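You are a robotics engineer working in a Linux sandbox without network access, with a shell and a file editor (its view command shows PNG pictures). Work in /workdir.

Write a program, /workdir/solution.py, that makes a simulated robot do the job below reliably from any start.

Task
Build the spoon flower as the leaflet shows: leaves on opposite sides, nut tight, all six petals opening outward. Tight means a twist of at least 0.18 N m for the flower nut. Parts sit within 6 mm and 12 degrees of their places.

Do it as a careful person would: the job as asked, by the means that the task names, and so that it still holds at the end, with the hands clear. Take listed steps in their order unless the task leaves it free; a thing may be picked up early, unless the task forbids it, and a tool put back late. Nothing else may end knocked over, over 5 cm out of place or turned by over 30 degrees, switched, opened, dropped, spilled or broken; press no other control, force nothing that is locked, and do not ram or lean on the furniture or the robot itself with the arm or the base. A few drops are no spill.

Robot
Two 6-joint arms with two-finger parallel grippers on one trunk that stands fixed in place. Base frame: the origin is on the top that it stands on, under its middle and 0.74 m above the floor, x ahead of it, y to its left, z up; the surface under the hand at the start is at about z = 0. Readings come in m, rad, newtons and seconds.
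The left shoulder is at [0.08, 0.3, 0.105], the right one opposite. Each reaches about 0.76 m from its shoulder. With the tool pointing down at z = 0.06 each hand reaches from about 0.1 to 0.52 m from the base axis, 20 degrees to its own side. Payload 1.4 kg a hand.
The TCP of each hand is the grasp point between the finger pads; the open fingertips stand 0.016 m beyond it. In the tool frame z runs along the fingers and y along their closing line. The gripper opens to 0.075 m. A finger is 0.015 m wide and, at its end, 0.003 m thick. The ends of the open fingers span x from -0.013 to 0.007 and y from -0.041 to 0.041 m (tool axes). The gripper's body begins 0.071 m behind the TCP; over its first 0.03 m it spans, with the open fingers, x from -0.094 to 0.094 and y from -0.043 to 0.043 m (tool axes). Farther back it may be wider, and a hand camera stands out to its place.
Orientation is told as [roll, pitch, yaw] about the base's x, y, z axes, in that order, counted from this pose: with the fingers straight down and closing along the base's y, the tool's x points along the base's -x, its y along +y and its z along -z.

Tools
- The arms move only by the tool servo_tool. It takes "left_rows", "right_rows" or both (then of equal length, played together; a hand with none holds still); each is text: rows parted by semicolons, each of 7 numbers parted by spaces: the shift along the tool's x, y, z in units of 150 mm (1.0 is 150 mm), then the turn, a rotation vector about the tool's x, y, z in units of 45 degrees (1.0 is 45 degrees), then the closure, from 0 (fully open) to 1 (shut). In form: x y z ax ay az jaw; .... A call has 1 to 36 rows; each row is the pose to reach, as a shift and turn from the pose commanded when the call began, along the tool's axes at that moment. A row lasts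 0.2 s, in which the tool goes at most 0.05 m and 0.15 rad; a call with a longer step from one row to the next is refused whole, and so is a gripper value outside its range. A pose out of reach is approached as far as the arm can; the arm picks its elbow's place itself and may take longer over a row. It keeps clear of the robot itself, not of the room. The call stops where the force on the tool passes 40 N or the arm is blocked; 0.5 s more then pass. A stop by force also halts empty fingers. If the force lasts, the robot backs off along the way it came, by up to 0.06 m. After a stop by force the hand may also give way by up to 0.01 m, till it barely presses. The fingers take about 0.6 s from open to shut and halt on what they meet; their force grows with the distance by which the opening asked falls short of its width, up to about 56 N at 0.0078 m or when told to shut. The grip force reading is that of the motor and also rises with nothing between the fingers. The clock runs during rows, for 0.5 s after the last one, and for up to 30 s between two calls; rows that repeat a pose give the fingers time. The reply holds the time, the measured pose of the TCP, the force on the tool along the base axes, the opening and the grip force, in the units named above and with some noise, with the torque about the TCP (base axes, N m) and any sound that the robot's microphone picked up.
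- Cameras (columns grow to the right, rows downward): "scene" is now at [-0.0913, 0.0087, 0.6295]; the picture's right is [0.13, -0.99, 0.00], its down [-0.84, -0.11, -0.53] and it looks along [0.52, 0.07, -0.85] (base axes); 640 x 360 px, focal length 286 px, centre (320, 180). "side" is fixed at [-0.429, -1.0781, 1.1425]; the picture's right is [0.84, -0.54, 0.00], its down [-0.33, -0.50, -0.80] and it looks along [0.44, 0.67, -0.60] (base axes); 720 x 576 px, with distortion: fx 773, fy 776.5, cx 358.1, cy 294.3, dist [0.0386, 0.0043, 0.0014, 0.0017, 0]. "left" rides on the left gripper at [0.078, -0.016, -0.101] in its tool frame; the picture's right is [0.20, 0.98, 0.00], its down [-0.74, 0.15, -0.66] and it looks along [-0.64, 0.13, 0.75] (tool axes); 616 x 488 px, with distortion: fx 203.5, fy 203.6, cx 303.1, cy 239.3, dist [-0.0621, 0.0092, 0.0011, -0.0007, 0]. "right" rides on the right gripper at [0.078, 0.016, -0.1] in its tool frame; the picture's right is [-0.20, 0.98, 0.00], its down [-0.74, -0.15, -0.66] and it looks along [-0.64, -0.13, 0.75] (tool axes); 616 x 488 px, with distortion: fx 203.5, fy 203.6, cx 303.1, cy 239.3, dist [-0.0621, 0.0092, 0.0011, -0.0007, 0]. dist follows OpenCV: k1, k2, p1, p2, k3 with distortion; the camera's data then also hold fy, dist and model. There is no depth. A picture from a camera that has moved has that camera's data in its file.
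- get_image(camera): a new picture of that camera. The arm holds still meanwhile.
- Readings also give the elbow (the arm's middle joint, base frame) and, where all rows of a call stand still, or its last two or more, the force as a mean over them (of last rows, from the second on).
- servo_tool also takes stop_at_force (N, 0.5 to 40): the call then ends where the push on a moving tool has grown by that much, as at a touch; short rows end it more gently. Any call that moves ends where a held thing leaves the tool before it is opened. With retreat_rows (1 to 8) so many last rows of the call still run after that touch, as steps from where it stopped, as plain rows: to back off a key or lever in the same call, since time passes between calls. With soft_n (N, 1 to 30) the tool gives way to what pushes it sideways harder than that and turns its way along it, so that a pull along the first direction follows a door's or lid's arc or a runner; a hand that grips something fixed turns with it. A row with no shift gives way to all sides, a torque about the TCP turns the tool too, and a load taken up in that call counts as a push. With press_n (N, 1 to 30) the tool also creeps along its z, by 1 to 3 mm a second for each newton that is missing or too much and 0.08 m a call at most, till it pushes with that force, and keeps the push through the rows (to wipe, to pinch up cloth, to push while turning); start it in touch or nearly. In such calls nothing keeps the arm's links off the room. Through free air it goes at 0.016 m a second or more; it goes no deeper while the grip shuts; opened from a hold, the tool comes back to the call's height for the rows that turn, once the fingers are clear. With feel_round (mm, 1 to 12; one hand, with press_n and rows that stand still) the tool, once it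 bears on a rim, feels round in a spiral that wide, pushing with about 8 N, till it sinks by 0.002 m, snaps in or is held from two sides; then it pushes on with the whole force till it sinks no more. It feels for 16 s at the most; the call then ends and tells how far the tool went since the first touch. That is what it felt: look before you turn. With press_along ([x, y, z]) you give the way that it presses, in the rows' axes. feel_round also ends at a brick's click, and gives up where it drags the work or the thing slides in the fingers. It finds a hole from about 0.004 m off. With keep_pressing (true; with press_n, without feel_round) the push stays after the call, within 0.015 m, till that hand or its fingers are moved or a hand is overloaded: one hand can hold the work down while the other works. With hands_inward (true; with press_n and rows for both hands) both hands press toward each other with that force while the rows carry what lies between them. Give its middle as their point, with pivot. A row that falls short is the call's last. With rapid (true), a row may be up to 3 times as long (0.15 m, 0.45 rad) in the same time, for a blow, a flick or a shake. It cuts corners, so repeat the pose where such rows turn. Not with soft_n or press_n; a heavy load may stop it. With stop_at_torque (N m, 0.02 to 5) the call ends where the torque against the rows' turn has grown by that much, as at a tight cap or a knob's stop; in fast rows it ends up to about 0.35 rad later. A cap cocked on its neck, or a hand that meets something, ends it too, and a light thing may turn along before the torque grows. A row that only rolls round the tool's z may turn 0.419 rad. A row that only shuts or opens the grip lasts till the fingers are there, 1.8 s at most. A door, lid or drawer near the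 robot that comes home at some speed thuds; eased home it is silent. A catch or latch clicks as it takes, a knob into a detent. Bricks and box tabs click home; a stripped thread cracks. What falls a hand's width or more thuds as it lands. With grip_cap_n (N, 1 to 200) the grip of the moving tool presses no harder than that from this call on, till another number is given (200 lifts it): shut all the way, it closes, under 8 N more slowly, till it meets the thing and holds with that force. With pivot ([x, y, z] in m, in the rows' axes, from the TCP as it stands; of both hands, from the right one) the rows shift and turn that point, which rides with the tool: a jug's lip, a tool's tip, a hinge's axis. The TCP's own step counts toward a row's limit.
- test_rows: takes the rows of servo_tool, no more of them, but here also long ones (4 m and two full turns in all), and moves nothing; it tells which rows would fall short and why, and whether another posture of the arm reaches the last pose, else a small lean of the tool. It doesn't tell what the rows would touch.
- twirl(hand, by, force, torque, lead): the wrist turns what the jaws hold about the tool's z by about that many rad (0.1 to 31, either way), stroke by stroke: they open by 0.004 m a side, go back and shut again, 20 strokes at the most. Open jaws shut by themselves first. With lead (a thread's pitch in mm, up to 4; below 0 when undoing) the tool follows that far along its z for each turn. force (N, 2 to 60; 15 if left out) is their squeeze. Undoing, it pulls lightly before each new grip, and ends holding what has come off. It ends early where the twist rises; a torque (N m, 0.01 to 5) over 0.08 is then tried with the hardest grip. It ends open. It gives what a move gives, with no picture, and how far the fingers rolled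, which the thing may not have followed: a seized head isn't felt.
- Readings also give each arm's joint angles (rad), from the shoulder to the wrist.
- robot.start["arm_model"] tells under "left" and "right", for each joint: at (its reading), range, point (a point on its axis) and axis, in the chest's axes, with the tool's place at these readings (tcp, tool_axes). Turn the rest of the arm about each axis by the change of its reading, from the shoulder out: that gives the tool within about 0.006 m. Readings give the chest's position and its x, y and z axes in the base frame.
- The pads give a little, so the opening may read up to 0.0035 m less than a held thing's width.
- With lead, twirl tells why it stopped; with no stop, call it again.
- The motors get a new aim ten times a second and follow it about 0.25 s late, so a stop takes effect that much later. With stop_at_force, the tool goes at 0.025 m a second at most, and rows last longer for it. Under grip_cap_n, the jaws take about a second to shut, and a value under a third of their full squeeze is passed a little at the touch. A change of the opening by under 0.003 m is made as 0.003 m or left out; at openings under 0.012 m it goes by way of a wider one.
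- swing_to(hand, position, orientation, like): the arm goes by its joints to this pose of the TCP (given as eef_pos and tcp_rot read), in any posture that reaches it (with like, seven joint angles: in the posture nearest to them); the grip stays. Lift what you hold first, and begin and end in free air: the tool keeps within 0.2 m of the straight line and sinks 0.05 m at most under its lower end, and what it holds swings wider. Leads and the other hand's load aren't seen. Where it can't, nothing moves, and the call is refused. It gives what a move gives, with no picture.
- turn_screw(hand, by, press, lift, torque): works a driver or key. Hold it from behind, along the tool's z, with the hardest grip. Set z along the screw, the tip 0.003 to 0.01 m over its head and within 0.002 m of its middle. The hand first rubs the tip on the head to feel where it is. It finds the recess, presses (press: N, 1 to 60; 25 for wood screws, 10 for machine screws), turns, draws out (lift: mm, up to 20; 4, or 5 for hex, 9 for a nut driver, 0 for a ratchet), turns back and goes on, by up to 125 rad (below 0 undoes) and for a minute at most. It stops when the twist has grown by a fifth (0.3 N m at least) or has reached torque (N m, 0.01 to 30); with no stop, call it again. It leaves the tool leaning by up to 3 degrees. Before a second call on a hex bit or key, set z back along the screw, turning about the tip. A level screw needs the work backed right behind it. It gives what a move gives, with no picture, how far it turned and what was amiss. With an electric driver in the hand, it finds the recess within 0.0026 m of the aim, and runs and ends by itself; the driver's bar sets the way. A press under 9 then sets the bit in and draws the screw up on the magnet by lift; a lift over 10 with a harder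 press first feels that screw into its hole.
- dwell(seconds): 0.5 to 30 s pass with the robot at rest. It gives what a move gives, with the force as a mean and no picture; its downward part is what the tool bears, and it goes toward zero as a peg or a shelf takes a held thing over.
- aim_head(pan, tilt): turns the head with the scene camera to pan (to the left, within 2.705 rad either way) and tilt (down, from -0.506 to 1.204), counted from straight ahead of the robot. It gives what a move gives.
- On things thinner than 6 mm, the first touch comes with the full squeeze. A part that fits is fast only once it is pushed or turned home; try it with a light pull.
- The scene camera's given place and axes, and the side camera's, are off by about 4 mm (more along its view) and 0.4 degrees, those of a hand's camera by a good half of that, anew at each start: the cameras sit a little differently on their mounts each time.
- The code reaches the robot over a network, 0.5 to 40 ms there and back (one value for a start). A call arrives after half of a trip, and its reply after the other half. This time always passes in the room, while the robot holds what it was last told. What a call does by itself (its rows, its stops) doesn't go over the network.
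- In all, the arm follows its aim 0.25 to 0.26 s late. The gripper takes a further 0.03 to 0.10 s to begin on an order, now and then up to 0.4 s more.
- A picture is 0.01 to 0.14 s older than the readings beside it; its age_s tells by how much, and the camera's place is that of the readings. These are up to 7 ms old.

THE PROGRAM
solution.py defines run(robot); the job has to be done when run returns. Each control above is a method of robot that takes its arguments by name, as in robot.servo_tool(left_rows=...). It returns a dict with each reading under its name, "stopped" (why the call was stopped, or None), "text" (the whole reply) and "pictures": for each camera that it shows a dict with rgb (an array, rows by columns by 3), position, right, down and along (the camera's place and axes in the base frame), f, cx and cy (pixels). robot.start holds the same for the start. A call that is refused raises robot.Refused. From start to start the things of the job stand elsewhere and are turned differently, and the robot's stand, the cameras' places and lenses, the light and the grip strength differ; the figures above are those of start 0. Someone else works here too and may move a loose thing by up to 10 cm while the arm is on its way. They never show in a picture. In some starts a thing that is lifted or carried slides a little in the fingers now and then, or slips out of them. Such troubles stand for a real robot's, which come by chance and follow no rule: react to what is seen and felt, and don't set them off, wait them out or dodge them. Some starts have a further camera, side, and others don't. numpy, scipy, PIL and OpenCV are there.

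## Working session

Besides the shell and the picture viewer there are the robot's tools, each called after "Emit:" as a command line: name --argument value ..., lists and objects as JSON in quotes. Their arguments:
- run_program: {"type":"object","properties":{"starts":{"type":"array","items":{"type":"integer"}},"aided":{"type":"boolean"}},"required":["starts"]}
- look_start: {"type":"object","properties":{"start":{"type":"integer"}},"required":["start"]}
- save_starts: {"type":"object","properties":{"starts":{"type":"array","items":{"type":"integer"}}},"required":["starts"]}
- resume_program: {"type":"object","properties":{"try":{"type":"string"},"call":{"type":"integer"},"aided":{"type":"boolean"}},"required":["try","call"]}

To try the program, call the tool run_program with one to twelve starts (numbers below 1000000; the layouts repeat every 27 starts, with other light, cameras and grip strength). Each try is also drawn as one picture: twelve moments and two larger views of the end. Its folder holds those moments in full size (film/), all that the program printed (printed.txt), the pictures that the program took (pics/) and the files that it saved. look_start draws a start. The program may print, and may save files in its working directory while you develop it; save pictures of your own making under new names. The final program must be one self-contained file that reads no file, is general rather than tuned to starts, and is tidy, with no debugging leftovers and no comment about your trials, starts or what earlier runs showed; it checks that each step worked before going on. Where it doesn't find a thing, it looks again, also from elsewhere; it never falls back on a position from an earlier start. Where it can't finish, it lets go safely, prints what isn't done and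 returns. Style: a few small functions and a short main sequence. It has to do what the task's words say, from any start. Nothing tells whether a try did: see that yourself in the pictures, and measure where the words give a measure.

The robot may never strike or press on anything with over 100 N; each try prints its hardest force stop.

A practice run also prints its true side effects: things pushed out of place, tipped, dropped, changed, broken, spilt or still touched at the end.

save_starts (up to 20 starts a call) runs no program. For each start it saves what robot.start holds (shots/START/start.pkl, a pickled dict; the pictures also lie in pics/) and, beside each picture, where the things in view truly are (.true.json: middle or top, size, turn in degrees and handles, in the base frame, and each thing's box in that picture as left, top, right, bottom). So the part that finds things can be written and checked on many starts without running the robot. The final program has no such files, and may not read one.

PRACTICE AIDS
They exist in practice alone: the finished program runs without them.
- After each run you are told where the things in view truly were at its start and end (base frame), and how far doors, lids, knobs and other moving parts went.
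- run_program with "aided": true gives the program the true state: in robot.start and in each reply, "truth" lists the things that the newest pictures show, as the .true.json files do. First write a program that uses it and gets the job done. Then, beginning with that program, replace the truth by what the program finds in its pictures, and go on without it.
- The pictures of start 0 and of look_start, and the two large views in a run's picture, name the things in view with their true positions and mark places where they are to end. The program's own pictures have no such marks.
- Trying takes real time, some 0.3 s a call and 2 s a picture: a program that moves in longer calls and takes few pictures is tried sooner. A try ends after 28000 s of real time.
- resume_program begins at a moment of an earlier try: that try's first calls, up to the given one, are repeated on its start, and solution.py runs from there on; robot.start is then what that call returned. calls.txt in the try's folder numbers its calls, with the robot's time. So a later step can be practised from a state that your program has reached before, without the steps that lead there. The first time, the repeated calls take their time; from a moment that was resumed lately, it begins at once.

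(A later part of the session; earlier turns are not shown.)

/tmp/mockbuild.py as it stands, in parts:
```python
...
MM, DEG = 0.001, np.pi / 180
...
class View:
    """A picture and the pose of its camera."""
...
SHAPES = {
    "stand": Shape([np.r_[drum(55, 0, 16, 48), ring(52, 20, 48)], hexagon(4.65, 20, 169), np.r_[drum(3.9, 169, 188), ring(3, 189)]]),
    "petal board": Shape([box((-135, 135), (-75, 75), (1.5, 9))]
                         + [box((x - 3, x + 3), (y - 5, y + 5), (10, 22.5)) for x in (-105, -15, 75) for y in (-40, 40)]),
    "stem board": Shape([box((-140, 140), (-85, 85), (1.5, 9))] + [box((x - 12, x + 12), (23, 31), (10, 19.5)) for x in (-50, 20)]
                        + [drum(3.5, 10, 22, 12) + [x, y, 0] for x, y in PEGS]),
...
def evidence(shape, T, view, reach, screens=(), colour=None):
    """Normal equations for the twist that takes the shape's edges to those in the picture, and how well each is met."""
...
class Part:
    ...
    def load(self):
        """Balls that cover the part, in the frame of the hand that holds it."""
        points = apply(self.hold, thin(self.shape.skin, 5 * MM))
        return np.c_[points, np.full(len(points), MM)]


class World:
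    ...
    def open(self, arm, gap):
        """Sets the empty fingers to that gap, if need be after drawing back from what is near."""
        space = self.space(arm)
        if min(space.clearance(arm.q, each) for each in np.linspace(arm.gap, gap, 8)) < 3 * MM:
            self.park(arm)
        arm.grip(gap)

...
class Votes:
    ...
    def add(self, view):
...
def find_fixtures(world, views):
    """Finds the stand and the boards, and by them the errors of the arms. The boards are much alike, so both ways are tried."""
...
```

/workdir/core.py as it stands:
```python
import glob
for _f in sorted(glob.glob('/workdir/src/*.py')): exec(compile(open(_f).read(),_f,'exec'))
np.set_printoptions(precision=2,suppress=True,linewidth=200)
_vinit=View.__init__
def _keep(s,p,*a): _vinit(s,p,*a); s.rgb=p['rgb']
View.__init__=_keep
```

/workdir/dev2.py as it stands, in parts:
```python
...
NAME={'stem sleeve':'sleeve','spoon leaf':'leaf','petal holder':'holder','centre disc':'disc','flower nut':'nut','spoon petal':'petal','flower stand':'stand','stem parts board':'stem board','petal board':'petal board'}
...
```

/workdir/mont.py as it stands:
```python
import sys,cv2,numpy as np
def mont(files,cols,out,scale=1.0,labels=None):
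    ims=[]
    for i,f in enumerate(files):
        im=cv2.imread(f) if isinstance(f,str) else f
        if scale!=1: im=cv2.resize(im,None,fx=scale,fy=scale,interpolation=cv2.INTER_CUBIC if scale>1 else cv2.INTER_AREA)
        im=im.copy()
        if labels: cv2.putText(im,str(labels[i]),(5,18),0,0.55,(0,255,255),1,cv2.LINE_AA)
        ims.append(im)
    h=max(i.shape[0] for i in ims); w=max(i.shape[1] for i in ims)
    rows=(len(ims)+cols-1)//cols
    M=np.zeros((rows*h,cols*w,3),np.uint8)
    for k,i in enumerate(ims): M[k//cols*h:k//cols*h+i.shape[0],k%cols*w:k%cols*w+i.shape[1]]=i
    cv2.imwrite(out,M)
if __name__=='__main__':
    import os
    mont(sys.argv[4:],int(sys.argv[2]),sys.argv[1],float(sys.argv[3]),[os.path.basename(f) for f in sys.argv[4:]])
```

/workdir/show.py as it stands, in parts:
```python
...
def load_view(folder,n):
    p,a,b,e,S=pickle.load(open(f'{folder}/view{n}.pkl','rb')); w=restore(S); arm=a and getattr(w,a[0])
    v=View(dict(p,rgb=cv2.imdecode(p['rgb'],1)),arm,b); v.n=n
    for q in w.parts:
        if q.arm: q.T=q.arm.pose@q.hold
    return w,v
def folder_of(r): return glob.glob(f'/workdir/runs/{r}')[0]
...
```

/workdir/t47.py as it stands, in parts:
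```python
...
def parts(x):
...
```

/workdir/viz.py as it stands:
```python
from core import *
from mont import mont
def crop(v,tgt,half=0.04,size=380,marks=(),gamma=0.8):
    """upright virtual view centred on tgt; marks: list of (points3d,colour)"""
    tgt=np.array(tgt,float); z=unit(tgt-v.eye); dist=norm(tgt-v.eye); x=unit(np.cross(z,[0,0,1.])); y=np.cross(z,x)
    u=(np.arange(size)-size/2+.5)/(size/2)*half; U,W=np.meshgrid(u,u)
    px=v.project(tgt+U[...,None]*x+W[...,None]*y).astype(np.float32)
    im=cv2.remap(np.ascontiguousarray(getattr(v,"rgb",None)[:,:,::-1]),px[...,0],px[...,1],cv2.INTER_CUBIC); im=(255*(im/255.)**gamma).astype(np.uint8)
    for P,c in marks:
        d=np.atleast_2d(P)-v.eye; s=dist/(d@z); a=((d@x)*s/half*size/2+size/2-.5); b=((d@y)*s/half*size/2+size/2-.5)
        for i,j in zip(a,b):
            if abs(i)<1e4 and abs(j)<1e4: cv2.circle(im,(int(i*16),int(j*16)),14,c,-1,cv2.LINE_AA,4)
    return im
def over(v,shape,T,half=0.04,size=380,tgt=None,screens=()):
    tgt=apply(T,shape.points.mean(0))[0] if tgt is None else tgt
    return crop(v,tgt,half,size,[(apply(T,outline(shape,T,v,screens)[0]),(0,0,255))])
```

```bash
cd /workdir; for s in 81 82 86 92 95 106; do echo == $s; grep -E "FAILED|STOP|SURVEY|MISSING|END|False|Trace|fixt" runs/057_start$s/log.txt | cut -c1-200; done
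```

```text
== 81
  149 c70 v26    fixtures 93
  684 c145 v47 SURVEY stand [357.8   94.63   0.11] yaw -91 ho59/1/0 pe74/1/0 pe68/0/0 pe68/1/0 pe66/1/0 pe65/0/0 pe64/1/-0 le80/1/0 le76/1/-0 sl78/0/0 sl76/1/0 sl71/1/0 di80/1/0 nu85/0/0 679
 1471 c699 v118 FAILED in close_on the nut is not in the left hand as it should be ['close_on', 'check_hold'] [87 87] []
 1544 c768 v141 FAILED in find_fixtures the pictures of the stand and the boards do not agree ['find_fixtures'] [] []
 1620 c837 v164 FAILED in find_fixtures the pictures of the stand and the boards do not agree ['find_fixtures'] [] []
 1704 c908 v187 FAILED in find_fixtures the pictures of the stand and the boards do not agree ['find_fixtures'] [] []
 1704 c908 v187 END [0, 1, 2, 3, 4, 5, 6] False cpu 238 MB 420
== 82
  145 c75 v26    fixtures 87
  666 c153 v49 SURVEY stand [357.8  295.14   0.01] yaw -92 ho51/1/0 pe76/1/0 pe68/1/1 pe68/1/0 pe65/2/0 pe59/2/1 pe54/1/1 le82/1/0 le79/1/-0 sl85/1/0 sl83/1/0 sl71/1/0 di78/1/0 nu80/1/0 660
 1728 c810 v140 STOP servo_tool stopped in row 8 (left hand): the torque grew by the amount asked; the commanded pose is now the measured one {'left_contact_force': [-0.7, -0.7, 0.1], 'left_wrist_torq
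 2014 c1081 v188 FAILED in close_on the petal is not in the left hand as it should be ['close_on', 'check_hold'] [57 55] []
 2093 c1161 v211 FAILED in find_fixtures the pictures of the stand and the boards do not agree ['find_fixtures'] [] []
 2175 c1228 v234 FAILED in find_fixtures the pictures of the stand and the boards do not agree ['find_fixtures'] [] []
 2268 c1302 v257 FAILED in find_fixtures the pictures of the stand and the boards do not agree ['find_fixtures'] [] []
 2268 c1302 v257 END [0, 1, 2, 3, 4, 5, 6, 7, 8, 9] True cpu 270 MB 434
== 86
  166 c78 v26    fixtures 99
  635 c136 v43 SURVEY stand [308.04  45.36   0.14] yaw -91 ho62/1/0 pe75/1/0 pe74/1/1 pe73/1/0 pe71/1/-0 pe68/1/0 pe65/1/-0 le80/1/-0 le79/1/-0 sl79/1/0 sl79/1/0 sl76/1/0 di78/1/-2 nu83/0/0 628
  863 c265 v56 STOP servo_tool None {'left_contact_force': [0.6, -3.5, 0.8], 'left_wrist_torque': [0.02, 0.0, 0.0], 'left_finger_force': 0.1, 'left hand out of reach, approached as far as the arm can'
  863 c266 v56 FAILED in close_on the left arm fell short ['close_on', '_ghook', 'glide', 'wiggle', '_shook', 'send'] [76 76] []
  972 c329 v79    fixtures 22
 1192 c384 v96 SURVEY stand [308.07  45.19   0.09] yaw -90 ho62/1/0 pe78/1/0 pe73/1/0 pe66/1/0 pe66/1/0 pe65/1/0 pe65/2/0 le79/1/-0 le77/1/-0 sl81/1/0 sl80/1/0 di82/1/-3 nu88/0/0 323
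 1223 c404 v100   confirm 1 False [20 16 20 18 18 19 20 20]  true-seen [ -86.07 -276.39  -67.56] yaw -177.0/-90 tilt 20/0.0
 2103 c1064 v178 STOP servo_tool stopped in row 11 (left hand): the torque grew by the amount asked; the commanded pose is now the measured one {'left_contact_force': [-0.5, -0.3, 0.1], 'left_wrist_to
 2470 c1356 v230 FAILED in bring the petal cannot be mounted as the hand holds it ['bring'] [] []
 2560 c1433 v253 FAILED in find_fixtures the pictures of the stand and the boards do not agree ['find_fixtures'] [] []
 2641 c1493 v276    fixtures 33
 2793 c1548 v291 SURVEY stand [308.07  45.19   0.09] yaw -90 pe77/1/0 pe68/2/-1 pe68/2/0 pe62/1/0 229
 2836 c1566 v295   confirm 10 False [23 22 24 21 24 22 23 23]  true-seen [71.07 -2.26  8.59] yaw 30.0/148 tilt 1/0.0
 3399 c1905 v360 STOP servo_tool None {'left_contact_force': [-0.7, -0.5, -2.2], 'left_wrist_torque': [-0.03, 0.06, 0.01], 'left_finger_force': 0.0, 'right_contact_force': [1.1, 0.9, 0.9], 'right_wris
 3400 c1906 v360 FAILED in close_on the right arm fell short ['close_on', '_ghook', 'glide', 'wiggle', '_shook', 'send'] [56 58] []
 3400 c1906 v360 END [0, 1, 2, 3, 4, 5, 6, 7, 8, 9, 10, 11, 12] True cpu 492 MB 428
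== 92
  161 c77 v26    fixtures 100
  676 c139 v45 SURVEY stand [357.42 395.79   0.12] yaw -92 ho60/1/0 pe77/0/0 pe75/1/1 pe68/1/0 pe66/1/0 pe62/1/0 pe60/1/0 le81/1/-0 le77/1/-0 sl82/1/0 sl79/0/0 sl78/0/0 di78/1/0 nu80/1/0 670
 1067 c383 v76 STOP servo_tool stopped in row 10 (left hand): the held thing left the tool; the commanded pose is now the measured one {'left_contact_force': [0.3, -0.4, 2.0], 'left_wrist_torque': [0.
 1068 c384 v76 FAILED in put the left arm stopped in row 10 (left hand): the held thing left the tool; the commanded pose is now the measured one ['put', 'move', 'follow', 'travel', '_shook', 'send'] 
 1169 c448 v99    fixtures 18
 1357 c513 v118 SURVEY stand [357.42 395.79   0.12] yaw -32 ho61/1/0 pe76/0/0 pe74/1/1 pe65/1/0 pe63/1/0 pe63/1/0 pe62/1/0 le78/1/-0 sl80/0/0 di81/1/0 nu83/1/0 286
 1386 c532 v122   confirm 3 False [19 20 21 20 20 19 20 19]  true-seen [ 66.87 -40.26 -49.56] yaw -30.0/148 tilt 3/0.0
 1636 c743 v156 STOP servo_tool stopped in row 7 (left hand): the held thing left the tool; the commanded pose is now the measured one {'left_contact_force': [0.3, -0.8, -2.2], 'left_wrist_torque': [-
 1637 c744 v156 FAILED in bring the left arm stopped in row 7 (left hand): the held thing left the tool; the commanded pose is now the measured one ['bring', 'move', 'follow', 'travel', '_shook', 'sen
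 1709 c814 v179    fixtures 16
 1840 c884 v200 SURVEY stand [357.42 395.79   0.12] yaw -32 pe77/1/1 pe77/0/0 pe65/2/0 pe60/1/0 pe59/1/0 pe59/1/0 di78/1/0 nu83/1/0 202
 1856 c895 v204   confirm 6 False [27 28 27 28 30 30 28 29]  true-seen [ -88.    59.  -170.5] yaw 75.0/-32 tilt 0/0.0
 2192 c1116 v222 STOP servo_tool stopped in row 5 (left hand): the torque grew by the amount asked; the commanded pose is now the measured one {'left_contact_force': [-0.5, -0.5, 1.2], 'left_wrist_tor
 2958 c1599 v335   confirm 8 False [27 24 24 25 25 25 25 23]  true-seen [-1.77 -0.58  6.59] yaw -154.0/-154 tilt 2/0.0
 2958 c1599 v335 FAILED in mount the petal is not in its place ['mount'] [] []
 3055 c1671 v358 FAILED in find_fixtures the pictures of the stand and the boards do not agree ['find_fixtures'] [] []
 3055 c1671 v358 END [0, 1, 2, 3, 4, 5, 6, 7] True cpu 470 MB 444
== 95
  168 c78 v26    fixtures 100
 1483 c350 v103 SURVEY stand [358.8   45.28   0.33] yaw -90 ho47/2/0 pe71/1/1 pe58/2/0 pe52/1/0 pe46/1/2 le73/0/-0 le67/1/-0 sl62/2/0 sl62/1/0 sl53/1/0 di47/1/0 nu66/1/0 pe45/1/0 1478
 1483 c350 v103 MISSING petal 1
 2521 c1223 v190 STOP servo_tool stopped in row 6 (left hand): the torque grew by the amount asked; the commanded pose is now the measured one {'left_contact_force': [0.0, 1.3, 0.4], 'left_wrist_torqu
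 2698 c1386 v213 STOP servo_tool stopped in row 8 (right hand): the held thing left the tool; the commanded pose is now the measured one {'left_contact_force': [0.3, -0.4, -0.5], 'left_wrist_torque': 
 2698 c1387 v213 FAILED in take the right arm stopped in row 8 (right hand): the held thing left the tool; the commanded pose is now the measured one ['take', '_ghook', 'glide', 'wiggle', '_shook', 's
 2795 c1456 v236 FAILED in find_fixtures the pictures of the stand and the boards do not agree ['find_fixtures'] [] []
 2914 c1534 v259    fixtures 26
 3077 c1594 v276 SURVEY stand [358.8   45.28   0.33] yaw -90 pe76/1/1 pe67/1/0 pe67/2/2 pe65/1/0 pe60/1/0 275
 3104 c1608 v280   confirm 9 False [19 20 19 19 20 19 20 20]  true-seen [37.75 61.36  9.59] yaw 89.0/-152 tilt 1/0.0
 3683 c1962 v339 FAILED in close_on the petal is not in the left hand as it should be ['close_on', 'check_hold'] [65 65] []
 3796 c2045 v362 FAILED in find_fixtures the pictures of the stand and the boards do not agree ['find_fixtures'] [] []
 3796 c2045 v362 END [0, 1, 2, 3, 4, 5, 6, 7, 8, 9, 10, 11] True cpu 872 MB 595
== 106
  110 c70 v26    fixtures 60
  598 c155 v47 SURVEY stand [358.22  94.38   0.15] yaw -92 ho61/0/0 pe78/0/0 pe75/2/-1 pe70/1/-0 pe69/0/-0 pe62/1/0 pe53/1/-0 le80/0/-0 le80/1/-0 sl83/0/0 sl82/1/0 sl77/0/0 di70/1/0 nu85/0/0 593
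 1484 c775 v132 STOP servo_tool stopped in row 6 (right hand): the held thing left the tool; the commanded pose is now the measured one {'left_contact_force': [-0.4, 0.7, -0.2], 'left_wrist_torque': [
 1484 c776 v132 FAILED in take the right arm stopped in row 6 (right hand): the held thing left the tool; the commanded pose is now the measured one ['take', '_ghook', 'glide', 'wiggle', '_shook', 'se
 1566 c845 v155    fixtures 18
 1700 c903 v174 SURVEY stand [358.22  94.38   0.15] yaw -92 pe73/0/0 pe71/0/0 pe66/1/0 pe65/1/0 pe64/1/-0 pe63/0/0 di78/1/0 nu68/1/0 213
 1977 c1084 v187 STOP servo_tool stopped in row 15 (left hand): the torque grew by the amount asked; the commanded pose is now the measured one {'left_contact_force': [3.2, -1.2, 3.5], 'left_wrist_tor
 2266 c1323 v229 STOP servo_tool stopped in row 9 (left hand): the held thing left the tool; the commanded pose is now the measured one {'left_contact_force': [0.1, -0.7, -2.3], 'left_wrist_torque': [
 2266 c1324 v229 FAILED in take the left arm stopped in row 9 (left hand): the held thing left the tool; the commanded pose is now the measured one ['take', '_ghook', 'glide', 'wiggle', '_shook', 'sen
 2335 c1390 v252 FAILED in find_fixtures the pictures of the stand and the boards do not agree ['find_fixtures'] [] []
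 2405 c1463 v275 FAILED in find_fixtures the pictures of the stand and the boards do not agree ['find_fixtures'] [] []
 2405 c1463 v275 END [0, 1, 2, 3, 4, 5, 6, 7, 8, 9] True cpu 326 MB 428
```

```bash
cd /workdir; cat src/i_find.py; cat t27.py | head -30
```

```text
# ---------------------------------------------------------------- finding things in pictures

# Colours, as two channels less those of the bench.
COLOURS = {"bench": (0, 0), "wood": (0.34, 0.75), "green": (-0.65, 0.15), "orange": (0.8, 0.95), "yellow": (0.35, 1.5),
           "steel": (-0.07, -0.22), "slate": (-0.15, -0.48)}
STEEL = list(COLOURS).index("steel")
# Each kind of thing: its colour and the pitches in which it can lie.
KINDS = {"stand": ("slate", [0]), "stem board": ("wood", [0]), "petal board": ("wood", [0]),
         "holder": ("steel", [0, 180]), "petal": ("steel", [58, -130]), "leaf": ("green", [20, -160]),
         "sleeve": ("green", [0, 90]), "disc": ("orange", [0]), "nut": ("yellow", [0, 93, 180])}
# Turns that leave a part's outline much the same.
TWINS = {kind: [frame @ turn(axis, np.pi) @ inv(frame) for axis in "xyz"] for kind, frame in BOWLS.items()}
TWINS["holder"] = turn("z", np.array([15, 30, 45]) * DEG)
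PITCH = 3 * MM


def grid(x, y, z, pitch):
    return np.stack(np.meshgrid(*[np.arange(a, b + pitch / 2, pitch) for a, b in (x, y, z)], indexing="ij"), -1)


def bench_tone(views, cells):
    """The tone in which these pictures mostly show the cells."""
    tone = np.vstack([sample(tones(view), view.project(cells))[view.shows(view.project(cells))] for view in views])
    usual = np.median(tone, 0)
    for share in 0.6, 0.4, 0.3, 0.2, 0.2:
        usual = tone[np.argsort((abs(tone - usual) / [0.5, 0.1, 0.15]).max(1))[:int(len(tone) * share) + 1]].mean(0)
    return usual


def colours(tone, widest):
    """The number of each pixel's colour. Grey areas that are wider than any part get a number of their own."""
    label = norm(tone[:, :, None, 1:] - np.float32(list(COLOURS.values())), axis=-1).argmin(-1).astype(np.uint8)
    for ground, scale in (0, [0.3, 9, 9]), (1, [9, 9, 0.2]):    # steel mirrors the bench and the wood, but not quite
        odd = np.zeros(label.shape)
        for width in 9, 2, 1, 1:
            bare = np.float32((label == ground) & (odd < width))
            usual = cv2.blur(bare[..., None] * tone, (91, 91)) / (cv2.blur(bare, (91, 91))[..., None] + 1e-3)
            odd = norm((tone - usual) / np.float32(scale), axis=-1)
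        label[(label == ground) & (odd > 1)] = STEEL
    grey = cv2.morphologyEx(np.uint8(label >= STEEL), cv2.MORPH_CLOSE, np.ones((7, 7)))
    wide = cv2.distanceTransform(np.uint8(cv2.distanceTransform(grey, cv2.DIST_L2, 3) < widest / 2), cv2.DIST_L2, 3) < widest / 2
    label[wide & (label == STEEL)] = len(COLOURS)
    return label


def vote(view, cells, labels):
    """The label that the view sees at each cell, and how much its vote weighs."""
    pixels = view.project(cells)
    return sample(labels, pixels.round()), view.shows(pixels) / np.maximum(norm(cells - view.eye, axis=-1), 0.25) ** 3


class Votes:
    """For each small cell above the bench, the share of the cameras that see it in each colour."""

    def __init__(self, views, end):
        self.cells = grid((-0.05, 0.7), (end - 0.9, end + 0.03), (0, 0.06), PITCH).astype(np.float32)
        self.share = np.zeros((len(COLOURS),) + self.cells.shape[:-1], np.float32)
        self.weight, self.views = np.full_like(self.share[0], 10), []
        self.likely, self.checked = np.ones_like(self.weight[..., :1]), []
        cells = self.cells[30:180:3, 50:-10:3, 0]
        self.bench = {arm: bench_tone([view for view in views if view.arm is arm], cells) for arm in {v.arm for v in views}}
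        for view in views:
            self.add(view)

    def add(self, view):
        self.views.append(view)
        view.colours = colours(tones(view) - self.bench[view.arm], int(view.f[0] * 0.06 / view.eye[2]))
        lines = np.float32([cv2.pyrDown(cv2.GaussianBlur(each, (0, 0), 1.5)) for each in edge_maps(view)])
        view.lines = np.int8((lines - lines.mean(0)).clip(max=127))
        for row, cells in enumerate(self.cells.reshape(len(self.cells), -1, 3)):
            seen, weight = (each.reshape(self.weight.shape[1:]) for each in vote(view, cells, view.colours))
            weight *= seen < len(COLOURS)
            self.weight[row] += weight
            self.share[:, row] += (np.equal.outer(range(len(COLOURS)), seen) - self.share[:, row]) * (weight / self.weight[row])

    def bench_end(self):
        """The y at which the bench's colour gives out."""
        bare = np.median(self.share[0, 50:190, -25:, 0], 0)
        return self.cells[0, -25:, 0, 1][np.gradient(bare).argmin()]

    def discount(self, clutter):
        """Makes the colours count less where large things stand and on the arms' base plates."""
        spots = self.cells[..., :1, :2]
        plates = [(abs(spots - shoulder[:2]) < [0.04, 0.105]).all(-1) for shoulder in SHOULDER.values()]
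        tall = cKDTree(clutter[clutter[:, 2] > 0.04, :2]).query(spots)[0] < 5 * MM
        self.likely[plates[0] | plates[1] | ndimage.binary_opening(tall, np.ones((13, 13, 1)))] = 0.25

    def at(self, colour, points):
        index = np.moveaxis((points - self.cells[0, 0, 0]) / PITCH, -1, 0)
        return ndimage.map_coordinates(self.share[list(COLOURS).index(colour)], index, order=1, mode="nearest")

    def suit(self, kind, pitch, T, count=150):
        """How much more of its colour there is inside than around a thing in each of these poses."""
        inside, outside = (self.at(KINDS[kind][0], apply(T, points[:count])) for points in probes(kind, pitch)[1:])
        return (inside - outside).mean(-1)

    def peaks(self, kind, count):
        """Places where the kind's colour stands out in a patch of about its size."""
        size = np.sort(np.ptp(SHAPES[kind].points, axis=0))[0 if kind == "stand" else 1] / PITCH / 3.5
        share = self.share[list(COLOURS).index(KINDS[kind][0]), ..., :6 if kind in FIXTURES else None] * self.likely
        patch = ndimage.gaussian_filter(share, (size, size, 1)) - ndimage.gaussian_filter(share, (2 * size, 2 * size, 1))
        top = patch.max(2)
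        i, j = np.nonzero((top == ndimage.maximum_filter(top, int(2 * size) + 1)) & (top > 0.025))
        return self.cells[i, j, patch[i, j].argmax(1)][np.argsort(-top[i, j])[:count]].astype(float)

    def tiles(self):
        """Places all over the bench, wherever there is a trace of steel."""
        used = (ndimage.uniform_filter(self.share[STEEL, :, :, 3], 9) > 0.1) & (self.likely[..., 0] == 1)
        some = np.s_[RNG.integers(12)::12, RNG.integers(12)::12]
        return self.cells[:, :, 3][some][used[some]].astype(float)

    def nearest(self, point):
        return sorted((v for v in self.views if v.shows(v.project(point))), key=lambda v: norm(v.eye - point))[:8]


@functools.cache
def probes(kind, pitch):
    """The pose of a thing that lies at the origin in that pitch, its points just inside its outline and others just outside."""
    lying = np.eye(4) if kind in FIXTURES else resting(kind, pitch)
    skin = apply(lying, SHAPES[kind].skin)
    skin = skin[skin[:, 2] < (0.021 if kind == "stand" else 1)]
    width, seen = np.ptp(skin[:, 1]), skin[RNG.integers(len(skin), size=9000)]
    step = unit(RNG.normal(size=seen.shape) * [1, 1, 0]) * RNG.uniform(6 * MM, 6 * MM + width / 5, (len(seen), 1))
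    outside = cKDTree(skin[:, :2]).query((seen + step)[:, :2])[0] > 4 * MM
    return lying, *(apply(inv(lying), points[outside][:150]) for points in (seen, seen + step))


def guess(votes, kind, pitch, place, yaw):
    """The pose near that place and yaw that best suits the votes, and how well it does."""
    lying, inside, _ = probes(kind, pitch)
    size = np.ptp(apply(lying, inside)[:, :2], axis=0).max()
    tries = RNG.uniform(-1, 1, (300, 4)) * [size / 5, size / 5, 8 * MM, np.pi / 2] + [*place[:2], 5 * MM, yaw]
    for scale in 0.7, 0.4, 0.2, 0.1, 0:
        tries[:, 2] = tries[:, 2].clip(0, 11 * MM * (size < 0.1))
        T = shift(*tries[:, :3].T) @ turn("z", tries[:, 3]) @ lying
        merit = votes.suit(kind, pitch, T)
        order = np.argsort(-merit)
        tries = tries[order[:20]].repeat(8, 0) + RNG.normal(0, scale, (160, 4)) * [size / 12, size / 12, 8 * MM, 0.4]
    return T[order[0]], merit[order[0]]


def on_lines(views, edges, T):
    """How well these edges of a thing lie on lines in the pictures, for each of its poses."""
    points, total, count = apply(T, np.r_[edges[:, 0], edges[:, 0] + edges[:, 1] * MM]), 0, len(edges)
    for view in views:
        pixels, ahead = np.split(view.project(points), 2, 1)
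        direction, shown = np.round(heading(ahead - pixels) * 8 / np.pi + 4).astype(int) % 8, view.shows(pixels)
        at = np.ravel_multi_index((direction, *np.moveaxis(np.round(pixels / 2).astype(int), -1, 0)[::-1]), view.lines.shape, "clip")
        total, count = total + (view.lines.take(at) * shown).sum(1), count + shown.sum(1)
    return total / count / 255


def trace_petal(votes, pitch, place):
    """The pose of a petal near that place, by its sharp edges: as it mirrors what is around, its colour tells little."""
    def jolted(T, scale):
        jolts = shift(*RNG.normal(0, scale * 4 * MM, (3, len(T))))
        jolts[:, :3, :3] = Rotation.from_rotvec(RNG.normal(0, scale * 0.15, (len(T), 3))).as_matrix()
        return T @ BOWLS["petal"] @ jolts @ inv(BOWLS["petal"])

    edges, lying = SHAPES["petal"].edges, resting("petal", pitch)
    edges = edges[(edges[:, 2] * edges[:, 3]).sum(1) < 0.3]
    edges = edges[np.unique(np.round(edges[:, 0] / (6 * MM)), axis=0, return_index=True)[1]]
    spots = RNG.uniform([-22, -22, 0], [22, 22, 12], (2500, 3)) * MM + place * [1, 1, 0]
    T = jolted(shift(*spots.T) @ turn("z", RNG.uniform(0, 2 * np.pi, 2500)) @ shift(*-(lying @ BOWLS["petal"])[:2, 3]) @ lying, 0.7)
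    for scale, keep in (1, 40), (0.7, 30), (0.5, 20), (0.3, 10), (0, 1):
        T = T[np.argsort(-on_lines(votes.nearest(place), edges, T) - 0.12 * votes.suit("petal", pitch, T, 40))[:keep]]
        T = np.r_[T, jolted(T.repeat(15, 0), scale)]
    return T[0]


def examine(votes, kind, place, earlier=(), rounds=1):
    """The part of that kind that best suits the pictures of that place.
    Its score is the share of its edges that they show, and less if its colour is lacking."""
    shape, (colour, pitches), views = SHAPES[kind], KINDS[kind], votes.nearest(place)

    def best_of(poses, reaches=(5, 4, 3, 2, 2, 1.5)):
        return best_fit(shape, poses, views, [8 * MM] * 3 + [10 * DEG] * 3, reaches, loose=1.2 * MM, colour=colour)

    if kind == "petal":
        guesses, reaches = [trace_petal(votes, pitch, place) for pitch in pitches + [0]], (5,)     # it may lean on something
    else:
        guesses = [guess(votes, kind, pitch, place, yaw) for pitch in pitches for yaw in (0, np.pi)]
        guesses, reaches = [T for T, merit in guesses if merit > 0.15], (10, 8, 6, 6)
    if len(views) < 2 or not guesses:
        return Part(kind, shift(*place), 0)
    T, met = best_of(guesses, reaches + (4, 3, 2, 2, 1.5))
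    for _ in range(rounds if met.mean() > 0.28 else 0):
        T, met = best_of([T, *earlier] + [T @ twin for twin in TWINS.get(kind, ())])
        jolts = RNG.normal(size=(3, 6)) * np.repeat([1.5 * MM, 5 * DEG], 3)
        T, met = best_of([T] + [T @ shift(*shape.middle) @ twist(jolt) @ shift(*-shape.middle) for jolt in jolts])
    return Part(kind, T, met.mean() + 0.8 * min(0, votes.suit(kind, pitch_of(Part(kind, T)), T) - 0.25))


def clutter(views, things, end):
    """Points on all else that stands on the bench: columns as high as most cameras see something unknown."""
    cells = grid((0.13, 0.73), (end - 0.9, end - 0.04), (0, 0.28), 2 * PITCH).astype(np.float32)
    known = np.vstack([apply(thing.T, thing.shape.skin) for thing in things])
    against, votes = np.zeros((2,) + cells.shape[:-1], np.float32)
    for view in views:
        printed = norm(np.gradient(tones(view)[..., 0]), axis=0) > 0.04
        unknown = cv2.morphologyEx(np.uint8(printed | (view.colours > 0)), cv2.MORPH_CLOSE, np.ones((13, 13)))
        covered = np.zeros_like(unknown)
        for thing in things:
            for solid in thing.shape.solids:
                pixels = view.project(apply(thing.T, solid.points))
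                cv2.fillConvexPoly(covered, cv2.convexHull(pixels.astype(np.int32)), 1)
        seen, weight = vote(view, cells, unknown & ~cv2.dilate(covered, np.ones((7, 7))))
        against, votes = against + weight * (1 - seen), votes + weight
    filled = np.minimum.accumulate(against <= 0.3 * votes, -1)
    filled &= filled[..., 2:3] & (cKDTree(known[:, :2]).query(cells[..., :1, :2])[0] > 0.01)
    leaflet = (cells[..., :1, :2] - things[0].T[:2, 3] > [0.1, -0.25]).all(-1)      # behind the stand, it leans back from its foot
    filled &= ~leaflet | (cells[..., 2] < 0.01 + 2.1 * 2 * PITCH * np.cumsum(filled[..., :1] & leaflet, 0))
    return cells[filled & ~ndimage.binary_erosion(filled)].astype(float)
"""cache of calibrated first-two-tour views per run: prep(run) -> w,V,Q(votes),truth poses"""
from show import *
import re
def prep(run,more=0):
    f=folder_of(run); c=f'/tmp/prep_{run}.pkl'; S=pickle.load(open(f+'/survey0.pkl','rb')); w=world(); w.built={}; w.end=S.get('end0',S['end']); V=[]
    ends=[int(m) for m in re.findall(r' v(\d+) +tour',open(f+'/log.txt').read())]
    for n in range(1,ends[1]+more):
        p,a,b,e=pickle.load(open(f'{f}/view{n}.pkl','rb'))[:4]
        if not a: continue
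        arm=getattr(w,a[0]); arm.play,arm.gap=a[1:]
        if n>=ends[0]: arm.errors=e
        V.append(View(dict(p,rgb=cv2.imdecode(p['rgb'],1)),arm,b)); V[-1].n=n
        if n==ends[0]-1:
            if not os.path.exists(c):
                things=find_fixtures(w,V); pickle.dump(([a.errors for a in w.arms],[v.noise for v in V],[(p.kind,p.T) for p in things]),open(c,'wb'))
            E,N,P=pickle.load(open(c,'rb'))
            for a,e in zip(w.arms,E): a.errors=e
            for v,x in zip(V,N): v.noise=x; v.place()
            w.parts=[Part(*p) for p in P]; w.stand=w.parts[0]; w.first=list(V)
    w.clutter=S['clutter']; w.final=[Part(k,T,s) for k,T,s,*_ in S['parts']]
    st=[t for t in S['truth'] if t['name']=='flower stand'][0]; off=w.stand.T[:3,3]-st['centre']; off[2]=0.001; w.true=[]; w.off=off
    for t in sorted(S['truth'],key=lambda t:t['n']):
        if t['name'] in NAME:
            k,T=truth_pose(t); p=Part(k,shift(*off)@T)
            if all(norm(p.middle-q.middle)>0.004 for q in w.true): w.true.append(p)
    return w,V
if __name__=='__main__':
    for run in sys.argv[1:]:
        w,V=prep(run); print(run,w.off/MM,(w.final[0].T-w.stand.T)[:3,3]/MM,len(V),len(w.true),[round(float(np.mean([x for v in w.first for x in evidence(p.shape,p.T,v,2)[2]])),2) for p in w.parts],flush=True)
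```

```bash
cd /workdir; cat > t50.py <<'E'
"""replay find_fixtures of a re-survey: t50.py RUN first last"""
from show import *
import core
f=folder_of(sys.argv[1]); a,b=int(sys.argv[2]),int(sys.argv[3])
w,_=load_view(f,a); V=[]
for n in range(a,b+1):
    p,ar,bb,e,S=pickle.load(open(f'{f}/view{n}.pkl','rb')); arm=getattr(w,ar[0]); arm.play,arm.gap=ar[1:]
    V.append(View(dict(p,rgb=cv2.imdecode(p['rgb'],1)),arm,bb))
def score(shape,T): return np.concatenate([evidence(shape,T,v,2)[2] for v in V]).mean()
print('known',[round(score(p.shape,p.T),2) for p in w.parts[:3]],round(score(SHAPES['stand'],w.stand.T),2))
_c=core.calibrate
def cal(world,views,things,reaches):
    _c(world,views,things,reaches); print([(round(score(t.shape,t.T),2),((t.T-p.T)[:2,3]/MM).round(0)) for t,p in zip(things,w.parts)])
core.calibrate=cal
try: core.find_fixtures(w,V)
except Failed as e: print(e)
E
export OMP_NUM_THREADS=1; (timeout 250 python3 t50.py 057_start81 118 140 & timeout 250 python3 t50.py 057_start106 229 251; wait)
```

```text
known [np.float64(0.48), np.float64(0.61), np.float64(0.5)] 0.39
[(np.float64(0.42), array([0., 0.])), (np.float64(0.71), array([0., 0.])), (np.float64(0.58), array([ 0., -0.]))]
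[(np.float64(0.41), array([ 1., -0.])), (np.float64(0.37), array([ 13., 362.])), (np.float64(0.38), array([ -11., -343.]))]
[(np.float64(0.41), array([0., 0.])), (np.float64(0.71), array([0., 0.])), (np.float64(0.63), array([ 0., -0.]))]
the pictures of the stand and the boards do not agree
known [np.float64(0.49), np.float64(0.6), np.float64(0.52)] 0.38
[(np.float64(0.42), array([0., 1.])), (np.float64(0.57), array([-0.,  1.])), (np.float64(0.55), array([-0.,  0.]))]
[(np.float64(0.38), array([-0., -1.])), (np.float64(0.3), array([  7., 350.])), (np.float64(0.36), array([ -10., -332.]))]
[(np.float64(0.42), array([0., 1.])), (np.float64(0.71), array([-0.,  1.])), (np.float64(0.61), array([-0.,  0.]))]
the pictures of the stand and the boards do not agree
```

```bash
cd /workdir; grep -B4 "FAILED in close_on the nut" runs/057_start81/log.txt | cut -c1-220;  grep -B4 "FAILED in close_on the petal is not" runs/057_start82/log.txt runs/057_start95/log.txt -h | cut -c1-220; python3 - <<'E'
import pickle,numpy as np
for f in '81/fail699','82/fail1081','95/fail1962':
    S=pickle.load(open(f'runs/057_start{f}.pkl','rb')); print(f,np.array(S['gap'])*1e3,[(p[0],p[3],p[5]) for p in S['parts'] if p[3]])
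E
grep -h "closed" runs/057_start*/log.txt | awk '{print $8}' | sort -n | tr '\n' ' '; sed -n 695,701p runs/057_start81/calls.txt | cut -c1-260
```

```text
 1459 c683 v117   confirm 6 True [68 68 68 68 66 67 67 68] [-0.   -0.    0.    0.    0.   -0.21] true-seen [ 1.   0.  -0.5] yaw 14.0/149 tilt 0/0.0
 1459 c683 v117   mounted 50
 1459 c683 v117 MOUNT 7 nut
 1460 c683 v117   take left nut [481.95  86.14  13.1 ] tilt 30 rel 30 merit 12.0
 1471 c699 v118 FAILED in close_on the nut is not in the left hand as it should be ['close_on', 'check_hold'] [87 87] []
 2000 c1065 v187   mounted 130
 2000 c1065 v187 MOUNT 10 petal
 2002 c1065 v187   better place left 1
 2002 c1065 v187   take left petal [406.78 568.2   10.27] tilt 31 rel 25 merit 5.9
 2014 c1081 v188 FAILED in close_on the petal is not in the left hand as it should be ['close_on', 'check_hold'] [57 55] []
--
 3662 c1946 v338   mounted 262
 3662 c1946 v338 MOUNT 12 petal
 3665 c1946 v338   better place left 2
 3665 c1946 v338   take left petal [461.1   84.62   2.95] tilt 36 rel 47 merit 3.5
 3683 c1962 v339 FAILED in close_on the petal is not in the left hand as it should be ['close_on', 'check_hold'] [65 65] []
81/fail699 [ 0.  28.1] [('nut', 'left', 0.025)]
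82/fail1081 [ 6. 18.] [('petal', 'left', 0.0395)]
95/fail1962 [ 6.6 17.8] [('petal', 'left', 0.052000000000000005)]
4.7 4.8 4.8 4.9 4.9 4.9 4.9 4.9 5.0 5.0 5.0 5.0 5.0 5.0 5.0 5.0 5.0 5.0 5.0 5.0 5.0 5.0 5.0 5.0 5.0 5.2 5.3 5.5 5.9 6.0 6.0 6.2 6.2 6.2 6.3 6.3 6.3 6.3 6.3 6.4 6.4 6.7 15.0 15.0 15.0 15.1 15.1 15.1 15.1 15.2 15.2 15.2 15.2 15.2 15.4 15.4 15.4 15.7 15.7 15.7 15.7 15.7 15.8 15.8 15.8 15.8 15.8 15.8 15.8 15.9 16.0 16.0 16.0 16.0 16.3 17.0 17.1 17.1 17.1 17.2 17.3 17.3 17.3 17.3 17.3 17.3 17.3 17.4 17.4 17.4 17.4 17.4 17.4 17.4 17.4 17.4 17.4 17.4 17.4 17.4 17.4 17.4 17.5 17.5 24.5 24.6 24.6 24.8 24.8 24.9 25.0 25.1 28.5 28.6 28.6 28.6 28.9 30.4 30.5 30.7 30.8 30.8 30.8 33.9 34.0 34.1 34.1 34.1 34.2 34.2 34.2 34.2 34.2 34.2 34.3 34.3 34.3 34.3 34.3 34.3 34.3 34.3 34.3 34.3 34.3 34.3 34.4 47.9 47.9 48.0 48.0 48.1 48.1 48.1 48.2 48.2 695 1847.4 s servo_tool
696 1850.4 s servo_tool
697 1852.9 s servo_tool
698 1855.9 s servo_tool
699 1858.5 s servo_tool
700 1862.8 s servo_tool
701 1864.4 s servo_tool
```

```bash
cd /workdir; cat src/h_grasp.py
```

```text
# ---------------------------------------------------------------- choosing a grasp

PAD = shift(2 * MM, 0, 11.5 * MM)      # the spot on the finger pads that meets a part
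SPARE, LIFT = 12 * MM, 35 * MM         # how much wider than a part the fingers open, and from how far they come
LEAST = -3.5 * MM                      # the clearance that has to do where nothing else works
AROUND, OVER = range(0, 360, 12), range(-180, 180, 6)
FACES = BOWLS["petal"] @ shift(12 * MM, 0, -3 * MM) @ turn("x", np.pi / 2)
# How a part is held to be mounted: its width there, the spots, and the hand's headings, tilts and best tilt.
MAIN_GRASPS = [("sleeve", 16, [shift(z=25 * MM)], AROUND, range(-36, 91, 9), 54),
               ("leaf", 18, [shift(z=6 * MM), shift(z=8.5 * MM)], (-150, -30, 30, 150), range(-55, 66, 5), 55),
               ("holder", 47.2, [shift(z=12.5 * MM)], range(30, 360, 60), range(-35, 46, 5), 25),
               ("disc", 30, [shift(z=7.7 * MM)], AROUND, range(-32, 41, 6), 20),
               ("nut", 25, [shift(z=19 * MM)], AROUND, range(-36, 43, 6), 30),
               ("petal", 36, [shift(21.3 * MM, 0, 50.1 * MM)], (0, 180), range(-180, 180, 4), 58),
               ("petal", 7, [FACES], (0, 180), OVER, 50)]
# How it is held so that the other hand can take it over.
OTHER_GRASPS = [("sleeve", 16, [shift(z=7 * MM)], AROUND, range(90, 181, 9), 120),
                ("leaf", 6, [shift(22 * MM, 0, 9.5 * MM)], (0, 180), OVER, 150),
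                ("holder", 52, [shift(z=2 * MM)], AROUND, range(135, 181, 9), 180),
                ("disc", 30, [shift(z=0.3 * MM)], AROUND, range(140, 181, 8), 180),
                ("nut", 15.6, [shift(z=5 * MM)], AROUND, range(72, 181, 9), 135),
                ("petal", 6, [shift(z=9 * MM), shift(z=19 * MM)], (0, 180), OVER, 100)]
# How a petal is got out of an awkward place: askew across its neck or its bowl.
ASKEW = BOWLS["petal"] @ shift(-2 * MM) @ turn("y", -7 * DEG) @ turn("x", np.array([-12, 0, 12]) * DEG)
ODD_GRASPS = [("petal", 5.5, [shift(z=21 * MM)], (-48, -38, 38, 48, 132, 142, 218, 228), OVER, -40)] + [
    ("petal", width, ASKEW, (-yaw, yaw, 180 - yaw, 180 + yaw), range(-54, 55, 6), 0)
    for yaw, width in ((12, 37), (25, 39.5), (36, 43), (47, 47), (60, 52))]
GRASPS = {"main": MAIN_GRASPS, "other": OTHER_GRASPS, "odd": ODD_GRASPS}


class Grasps:
    """Poses of the hand in a part's frame, the merit of each, and how wide the part is there."""

    def __init__(self, poses, merit, width):
        self.poses, self.merit, self.width = poses, merit, width

    def rated(self, room, least):
        """Those that have at least that much room, which adds to their merit; the best come first."""
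        merit = self.merit + np.minimum(room, 4 * MM) + 3 * np.minimum(room - MM, 0)
        order = np.argsort(-merit)
        order = order[room[order] >= least]
        return Grasps(self.poses[order], merit[order], self.width)

    def some(self, count):
        """The best and a few others."""
        keep = np.unique(np.geomspace(1, len(self.merit), count).astype(int)) - 1 if len(self.merit) > count else slice(None)
        return Grasps(self.poses[keep], self.merit[keep], self.width)

    @property
    def best(self):
        return self.merit.max(initial=-np.inf)


def family(kind, width, spots, yaws, tilts, best):
    poses = np.array([spot @ pointing(yaw * DEG, tilt * DEG) @ inv(PAD) for spot in spots for yaw in yaws for tilt in tilts])
    balls = carry(poses, hand_balls("left", (width + 4) * MM))
    poses = poses[(cKDTree(SHAPES[kind].skin).query(balls[..., :3])[0] - balls[..., 3]).min(1) > MM]
    return Grasps(poses, -abs(np.arccos(-poses[:, 2, 2].clip(-1, 1)) / DEG - best) * 0.05 * MM, width * MM)


@functools.cache
def grasps(kind, use="main"):
    return [family(*row) for row in GRASPS[use] if row[0] == kind]


def room_along(space, stations):
    """The least clearance over stations, each a stack of hand poses and a gap. Near the joints' limits it counts less."""
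    q = [space.arm.joints(poses) for poses, _ in stations]
    ease = np.min([slack(each) for each in q], 0)
    room = np.where(ease > 3 * DEG, (ease / DEG - 2) * 0.4 * MM, -1)
    for each, (_, gap) in zip(q, stations):
        good = room >= LEAST
        if good.any():
            room[good] = np.minimum(room[good], space.clearance(each[good], gap))
    return room


def to_pick(space, T, choice, least=LEAST):
    """The grasps with which the hand can come down on a part that lies in that pose."""
    poses, width = T @ choice.poses, choice.width
    stations = [(shift(z=lift) @ poses, width + SPARE) for lift in (0, LIFT / 3, LIFT)] + [(poses, width)]
    return choice.rated(room_along(space, stations), least)


def resting(kind, pitch, askew=(0, 0, 0)):
    """The pose of a part that rests in that pitch on the bench, at the origin."""
    lean = twist(np.r_[0, 0, 0, askew]) @ turn("y", pitch * DEG)
    skin = apply(lean, SHAPES[kind].skin)
    return shift(*-skin[:, :2].mean(0), -skin[:, 2].min()) @ lean


def pitch_of(part):
    return max(KINDS[part.kind][1], key=lambda pitch: turn("y", pitch * DEG)[2, :3] @ part.T[2, :3])


def from_above(kind, pitch, choice):
    """The grasps that keep the hand off the bench, wherever a part may lie in that pitch."""
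    balls = carry(resting(kind, pitch) @ choice.poses, hand_balls("left", choice.width + SPARE))
    fingers, bulk = np.split(balls[..., 2] - balls[..., 3], [2 * len(FINGER_BALLS)], 1)
    return choice.rated(np.minimum(fingers.min(1), bulk.min(1) - 8 * MM), 1.5 * MM)


def free_places(space, kind, pitches, askew=0):
    """Random poses in which a part could rest on the bare bench. Later ones are more cramped, and askew by up to that angle."""
    for lean, margin in np.linspace([-0.2 * askew, 22 * MM], [askew, 8 * MM], 6000).clip(0):
        place = shift(*RNG.uniform([0.1, -0.3], [0.5, 0.45])) @ turn("z", RNG.uniform(0, 2 * np.pi))
        place = place @ resting(kind, RNG.choice(pitches), RNG.normal(0, lean, 3))
        points = apply(place, SHAPES[kind].skin[::10])
        if points[:, 1].max() < space.end - 0.05 and min(space.tree.query(points)[0].min(), off_boxes(points @ np.eye(3, 4), FEET)) > margin:
            yield place


def ways_to_move(world, part, later=False):
    """Each arm with the grasps in which it can pick the part up; odd ones only if the others have no room."""
    spaces, ways = [world.space(arm, [part], alone=True, later=later) for arm in world.arms], []
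    for use in GRASPS:
        if use != "odd" or max(choice.best for _, choice in ways) < -3 * MM:
            ways += [(space.arm, to_pick(space, part.T, choice).some(30)) for space in spaces for choice in grasps(part.kind, use)]
    return ways


def ease(world, part, later=False):
    return max(choice.best for _, choice in ways_to_move(world, part, later))


def better_place(world, part, taker, wanted, later):
    """An arm, its grasps and a place to put the part, from where the taker can pick it up as wanted, now or later."""
    spaces = {arm: world.space(arm, [part], alone=True, later=later) for arm in world.arms}
    ways, found = ways_to_move(world, part), []
    for count, place in enumerate(free_places(spaces[taker], part.kind, [pitch_of(part)])):
        after = to_pick(spaces[taker], place, wanted.some(30), MM).best
        for arm, choice in ways:
            if choice.best > -1 and (after > -1 or count % 10 == 0):
                there = to_pick(spaces[arm], place, choice)
                merit = there.best + max(after, -0.05) - norm(place[:2, 3] - [0.25, 0]) / 100
                found += [(merit, arm, there, place)] * len(there.poses[:1])
        if count > 60 and sum(merit > -0.02 for merit, *_ in found) > 8:
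            break
    if not found:
        raise Failed(f"no way to move a {part.kind}")
    return max(found, key=first)[1:]
```

```bash
cd /workdir; cat > t51.py <<'E'
"""truth of a kind over views: t51.py RUN kind first last"""
from show import *
f=folder_of(sys.argv[1]); seen=set()
for n in range(int(sys.argv[3]),int(sys.argv[4])+1):
    S=pickle.load(open(f'{f}/view{n}.pkl','rb'))[4]
    for t in S['truth'] or []:
        if NAME.get(t['name'])==sys.argv[2]:
            k=(tuple(np.round(np.array(t['centre'])*1e3).astype(int).tolist()),t['yaw'],t['tilt'])
            if k not in seen: seen.add(k); print(n,k)
E
python3 t51.py 057_start81 nut 110 140; echo; python3 t51.py 057_start82 petal 183 211; echo;  python3 t51.py 057_start95 petal 333 360; python3 t51.py 057_start95 petal 205 236 | tail -4
```

```text
110 ((484, 87, 13), 99.0, 0)
118 ((510, 132, 13), 114.0, 0)

183 ((394, 267, 193), -39.0, 4)
183 ((493, 481, 11), 122.0, 48)
183 ((174, 569, 3), 161.0, 58)
183 ((409, 567, 11), -66.0, 50)
183 ((367, 336, 203), 81.0, 2)
183 ((468, 604, 0), -64.0, 41)
185 ((365, 338, 193), 81.0, 4)
188 ((111, -134, 3), 96.0, 58)

333 ((321, 25, 193), -152.0, 4)
333 ((397, 22, 193), -32.0, 4)
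333 ((388, 244, 14), 80.0, 60)
333 ((324, 68, 205), 149.0, 1)
333 ((462, 85, 3), 17.0, 58)
333 ((361, 89, 193), 88.0, 4)
336 ((322, 69, 193), 148.0, 4)
339 ((136, -125, 3), 170.0, 58)
206 ((361, 87, 205), 89.0, 1)
209 ((361, 89, 193), 88.0, 4)
212 ((263, -19, 3), 163.0, 58)
213 ((267, -20, 3), 163.0, 58)
```

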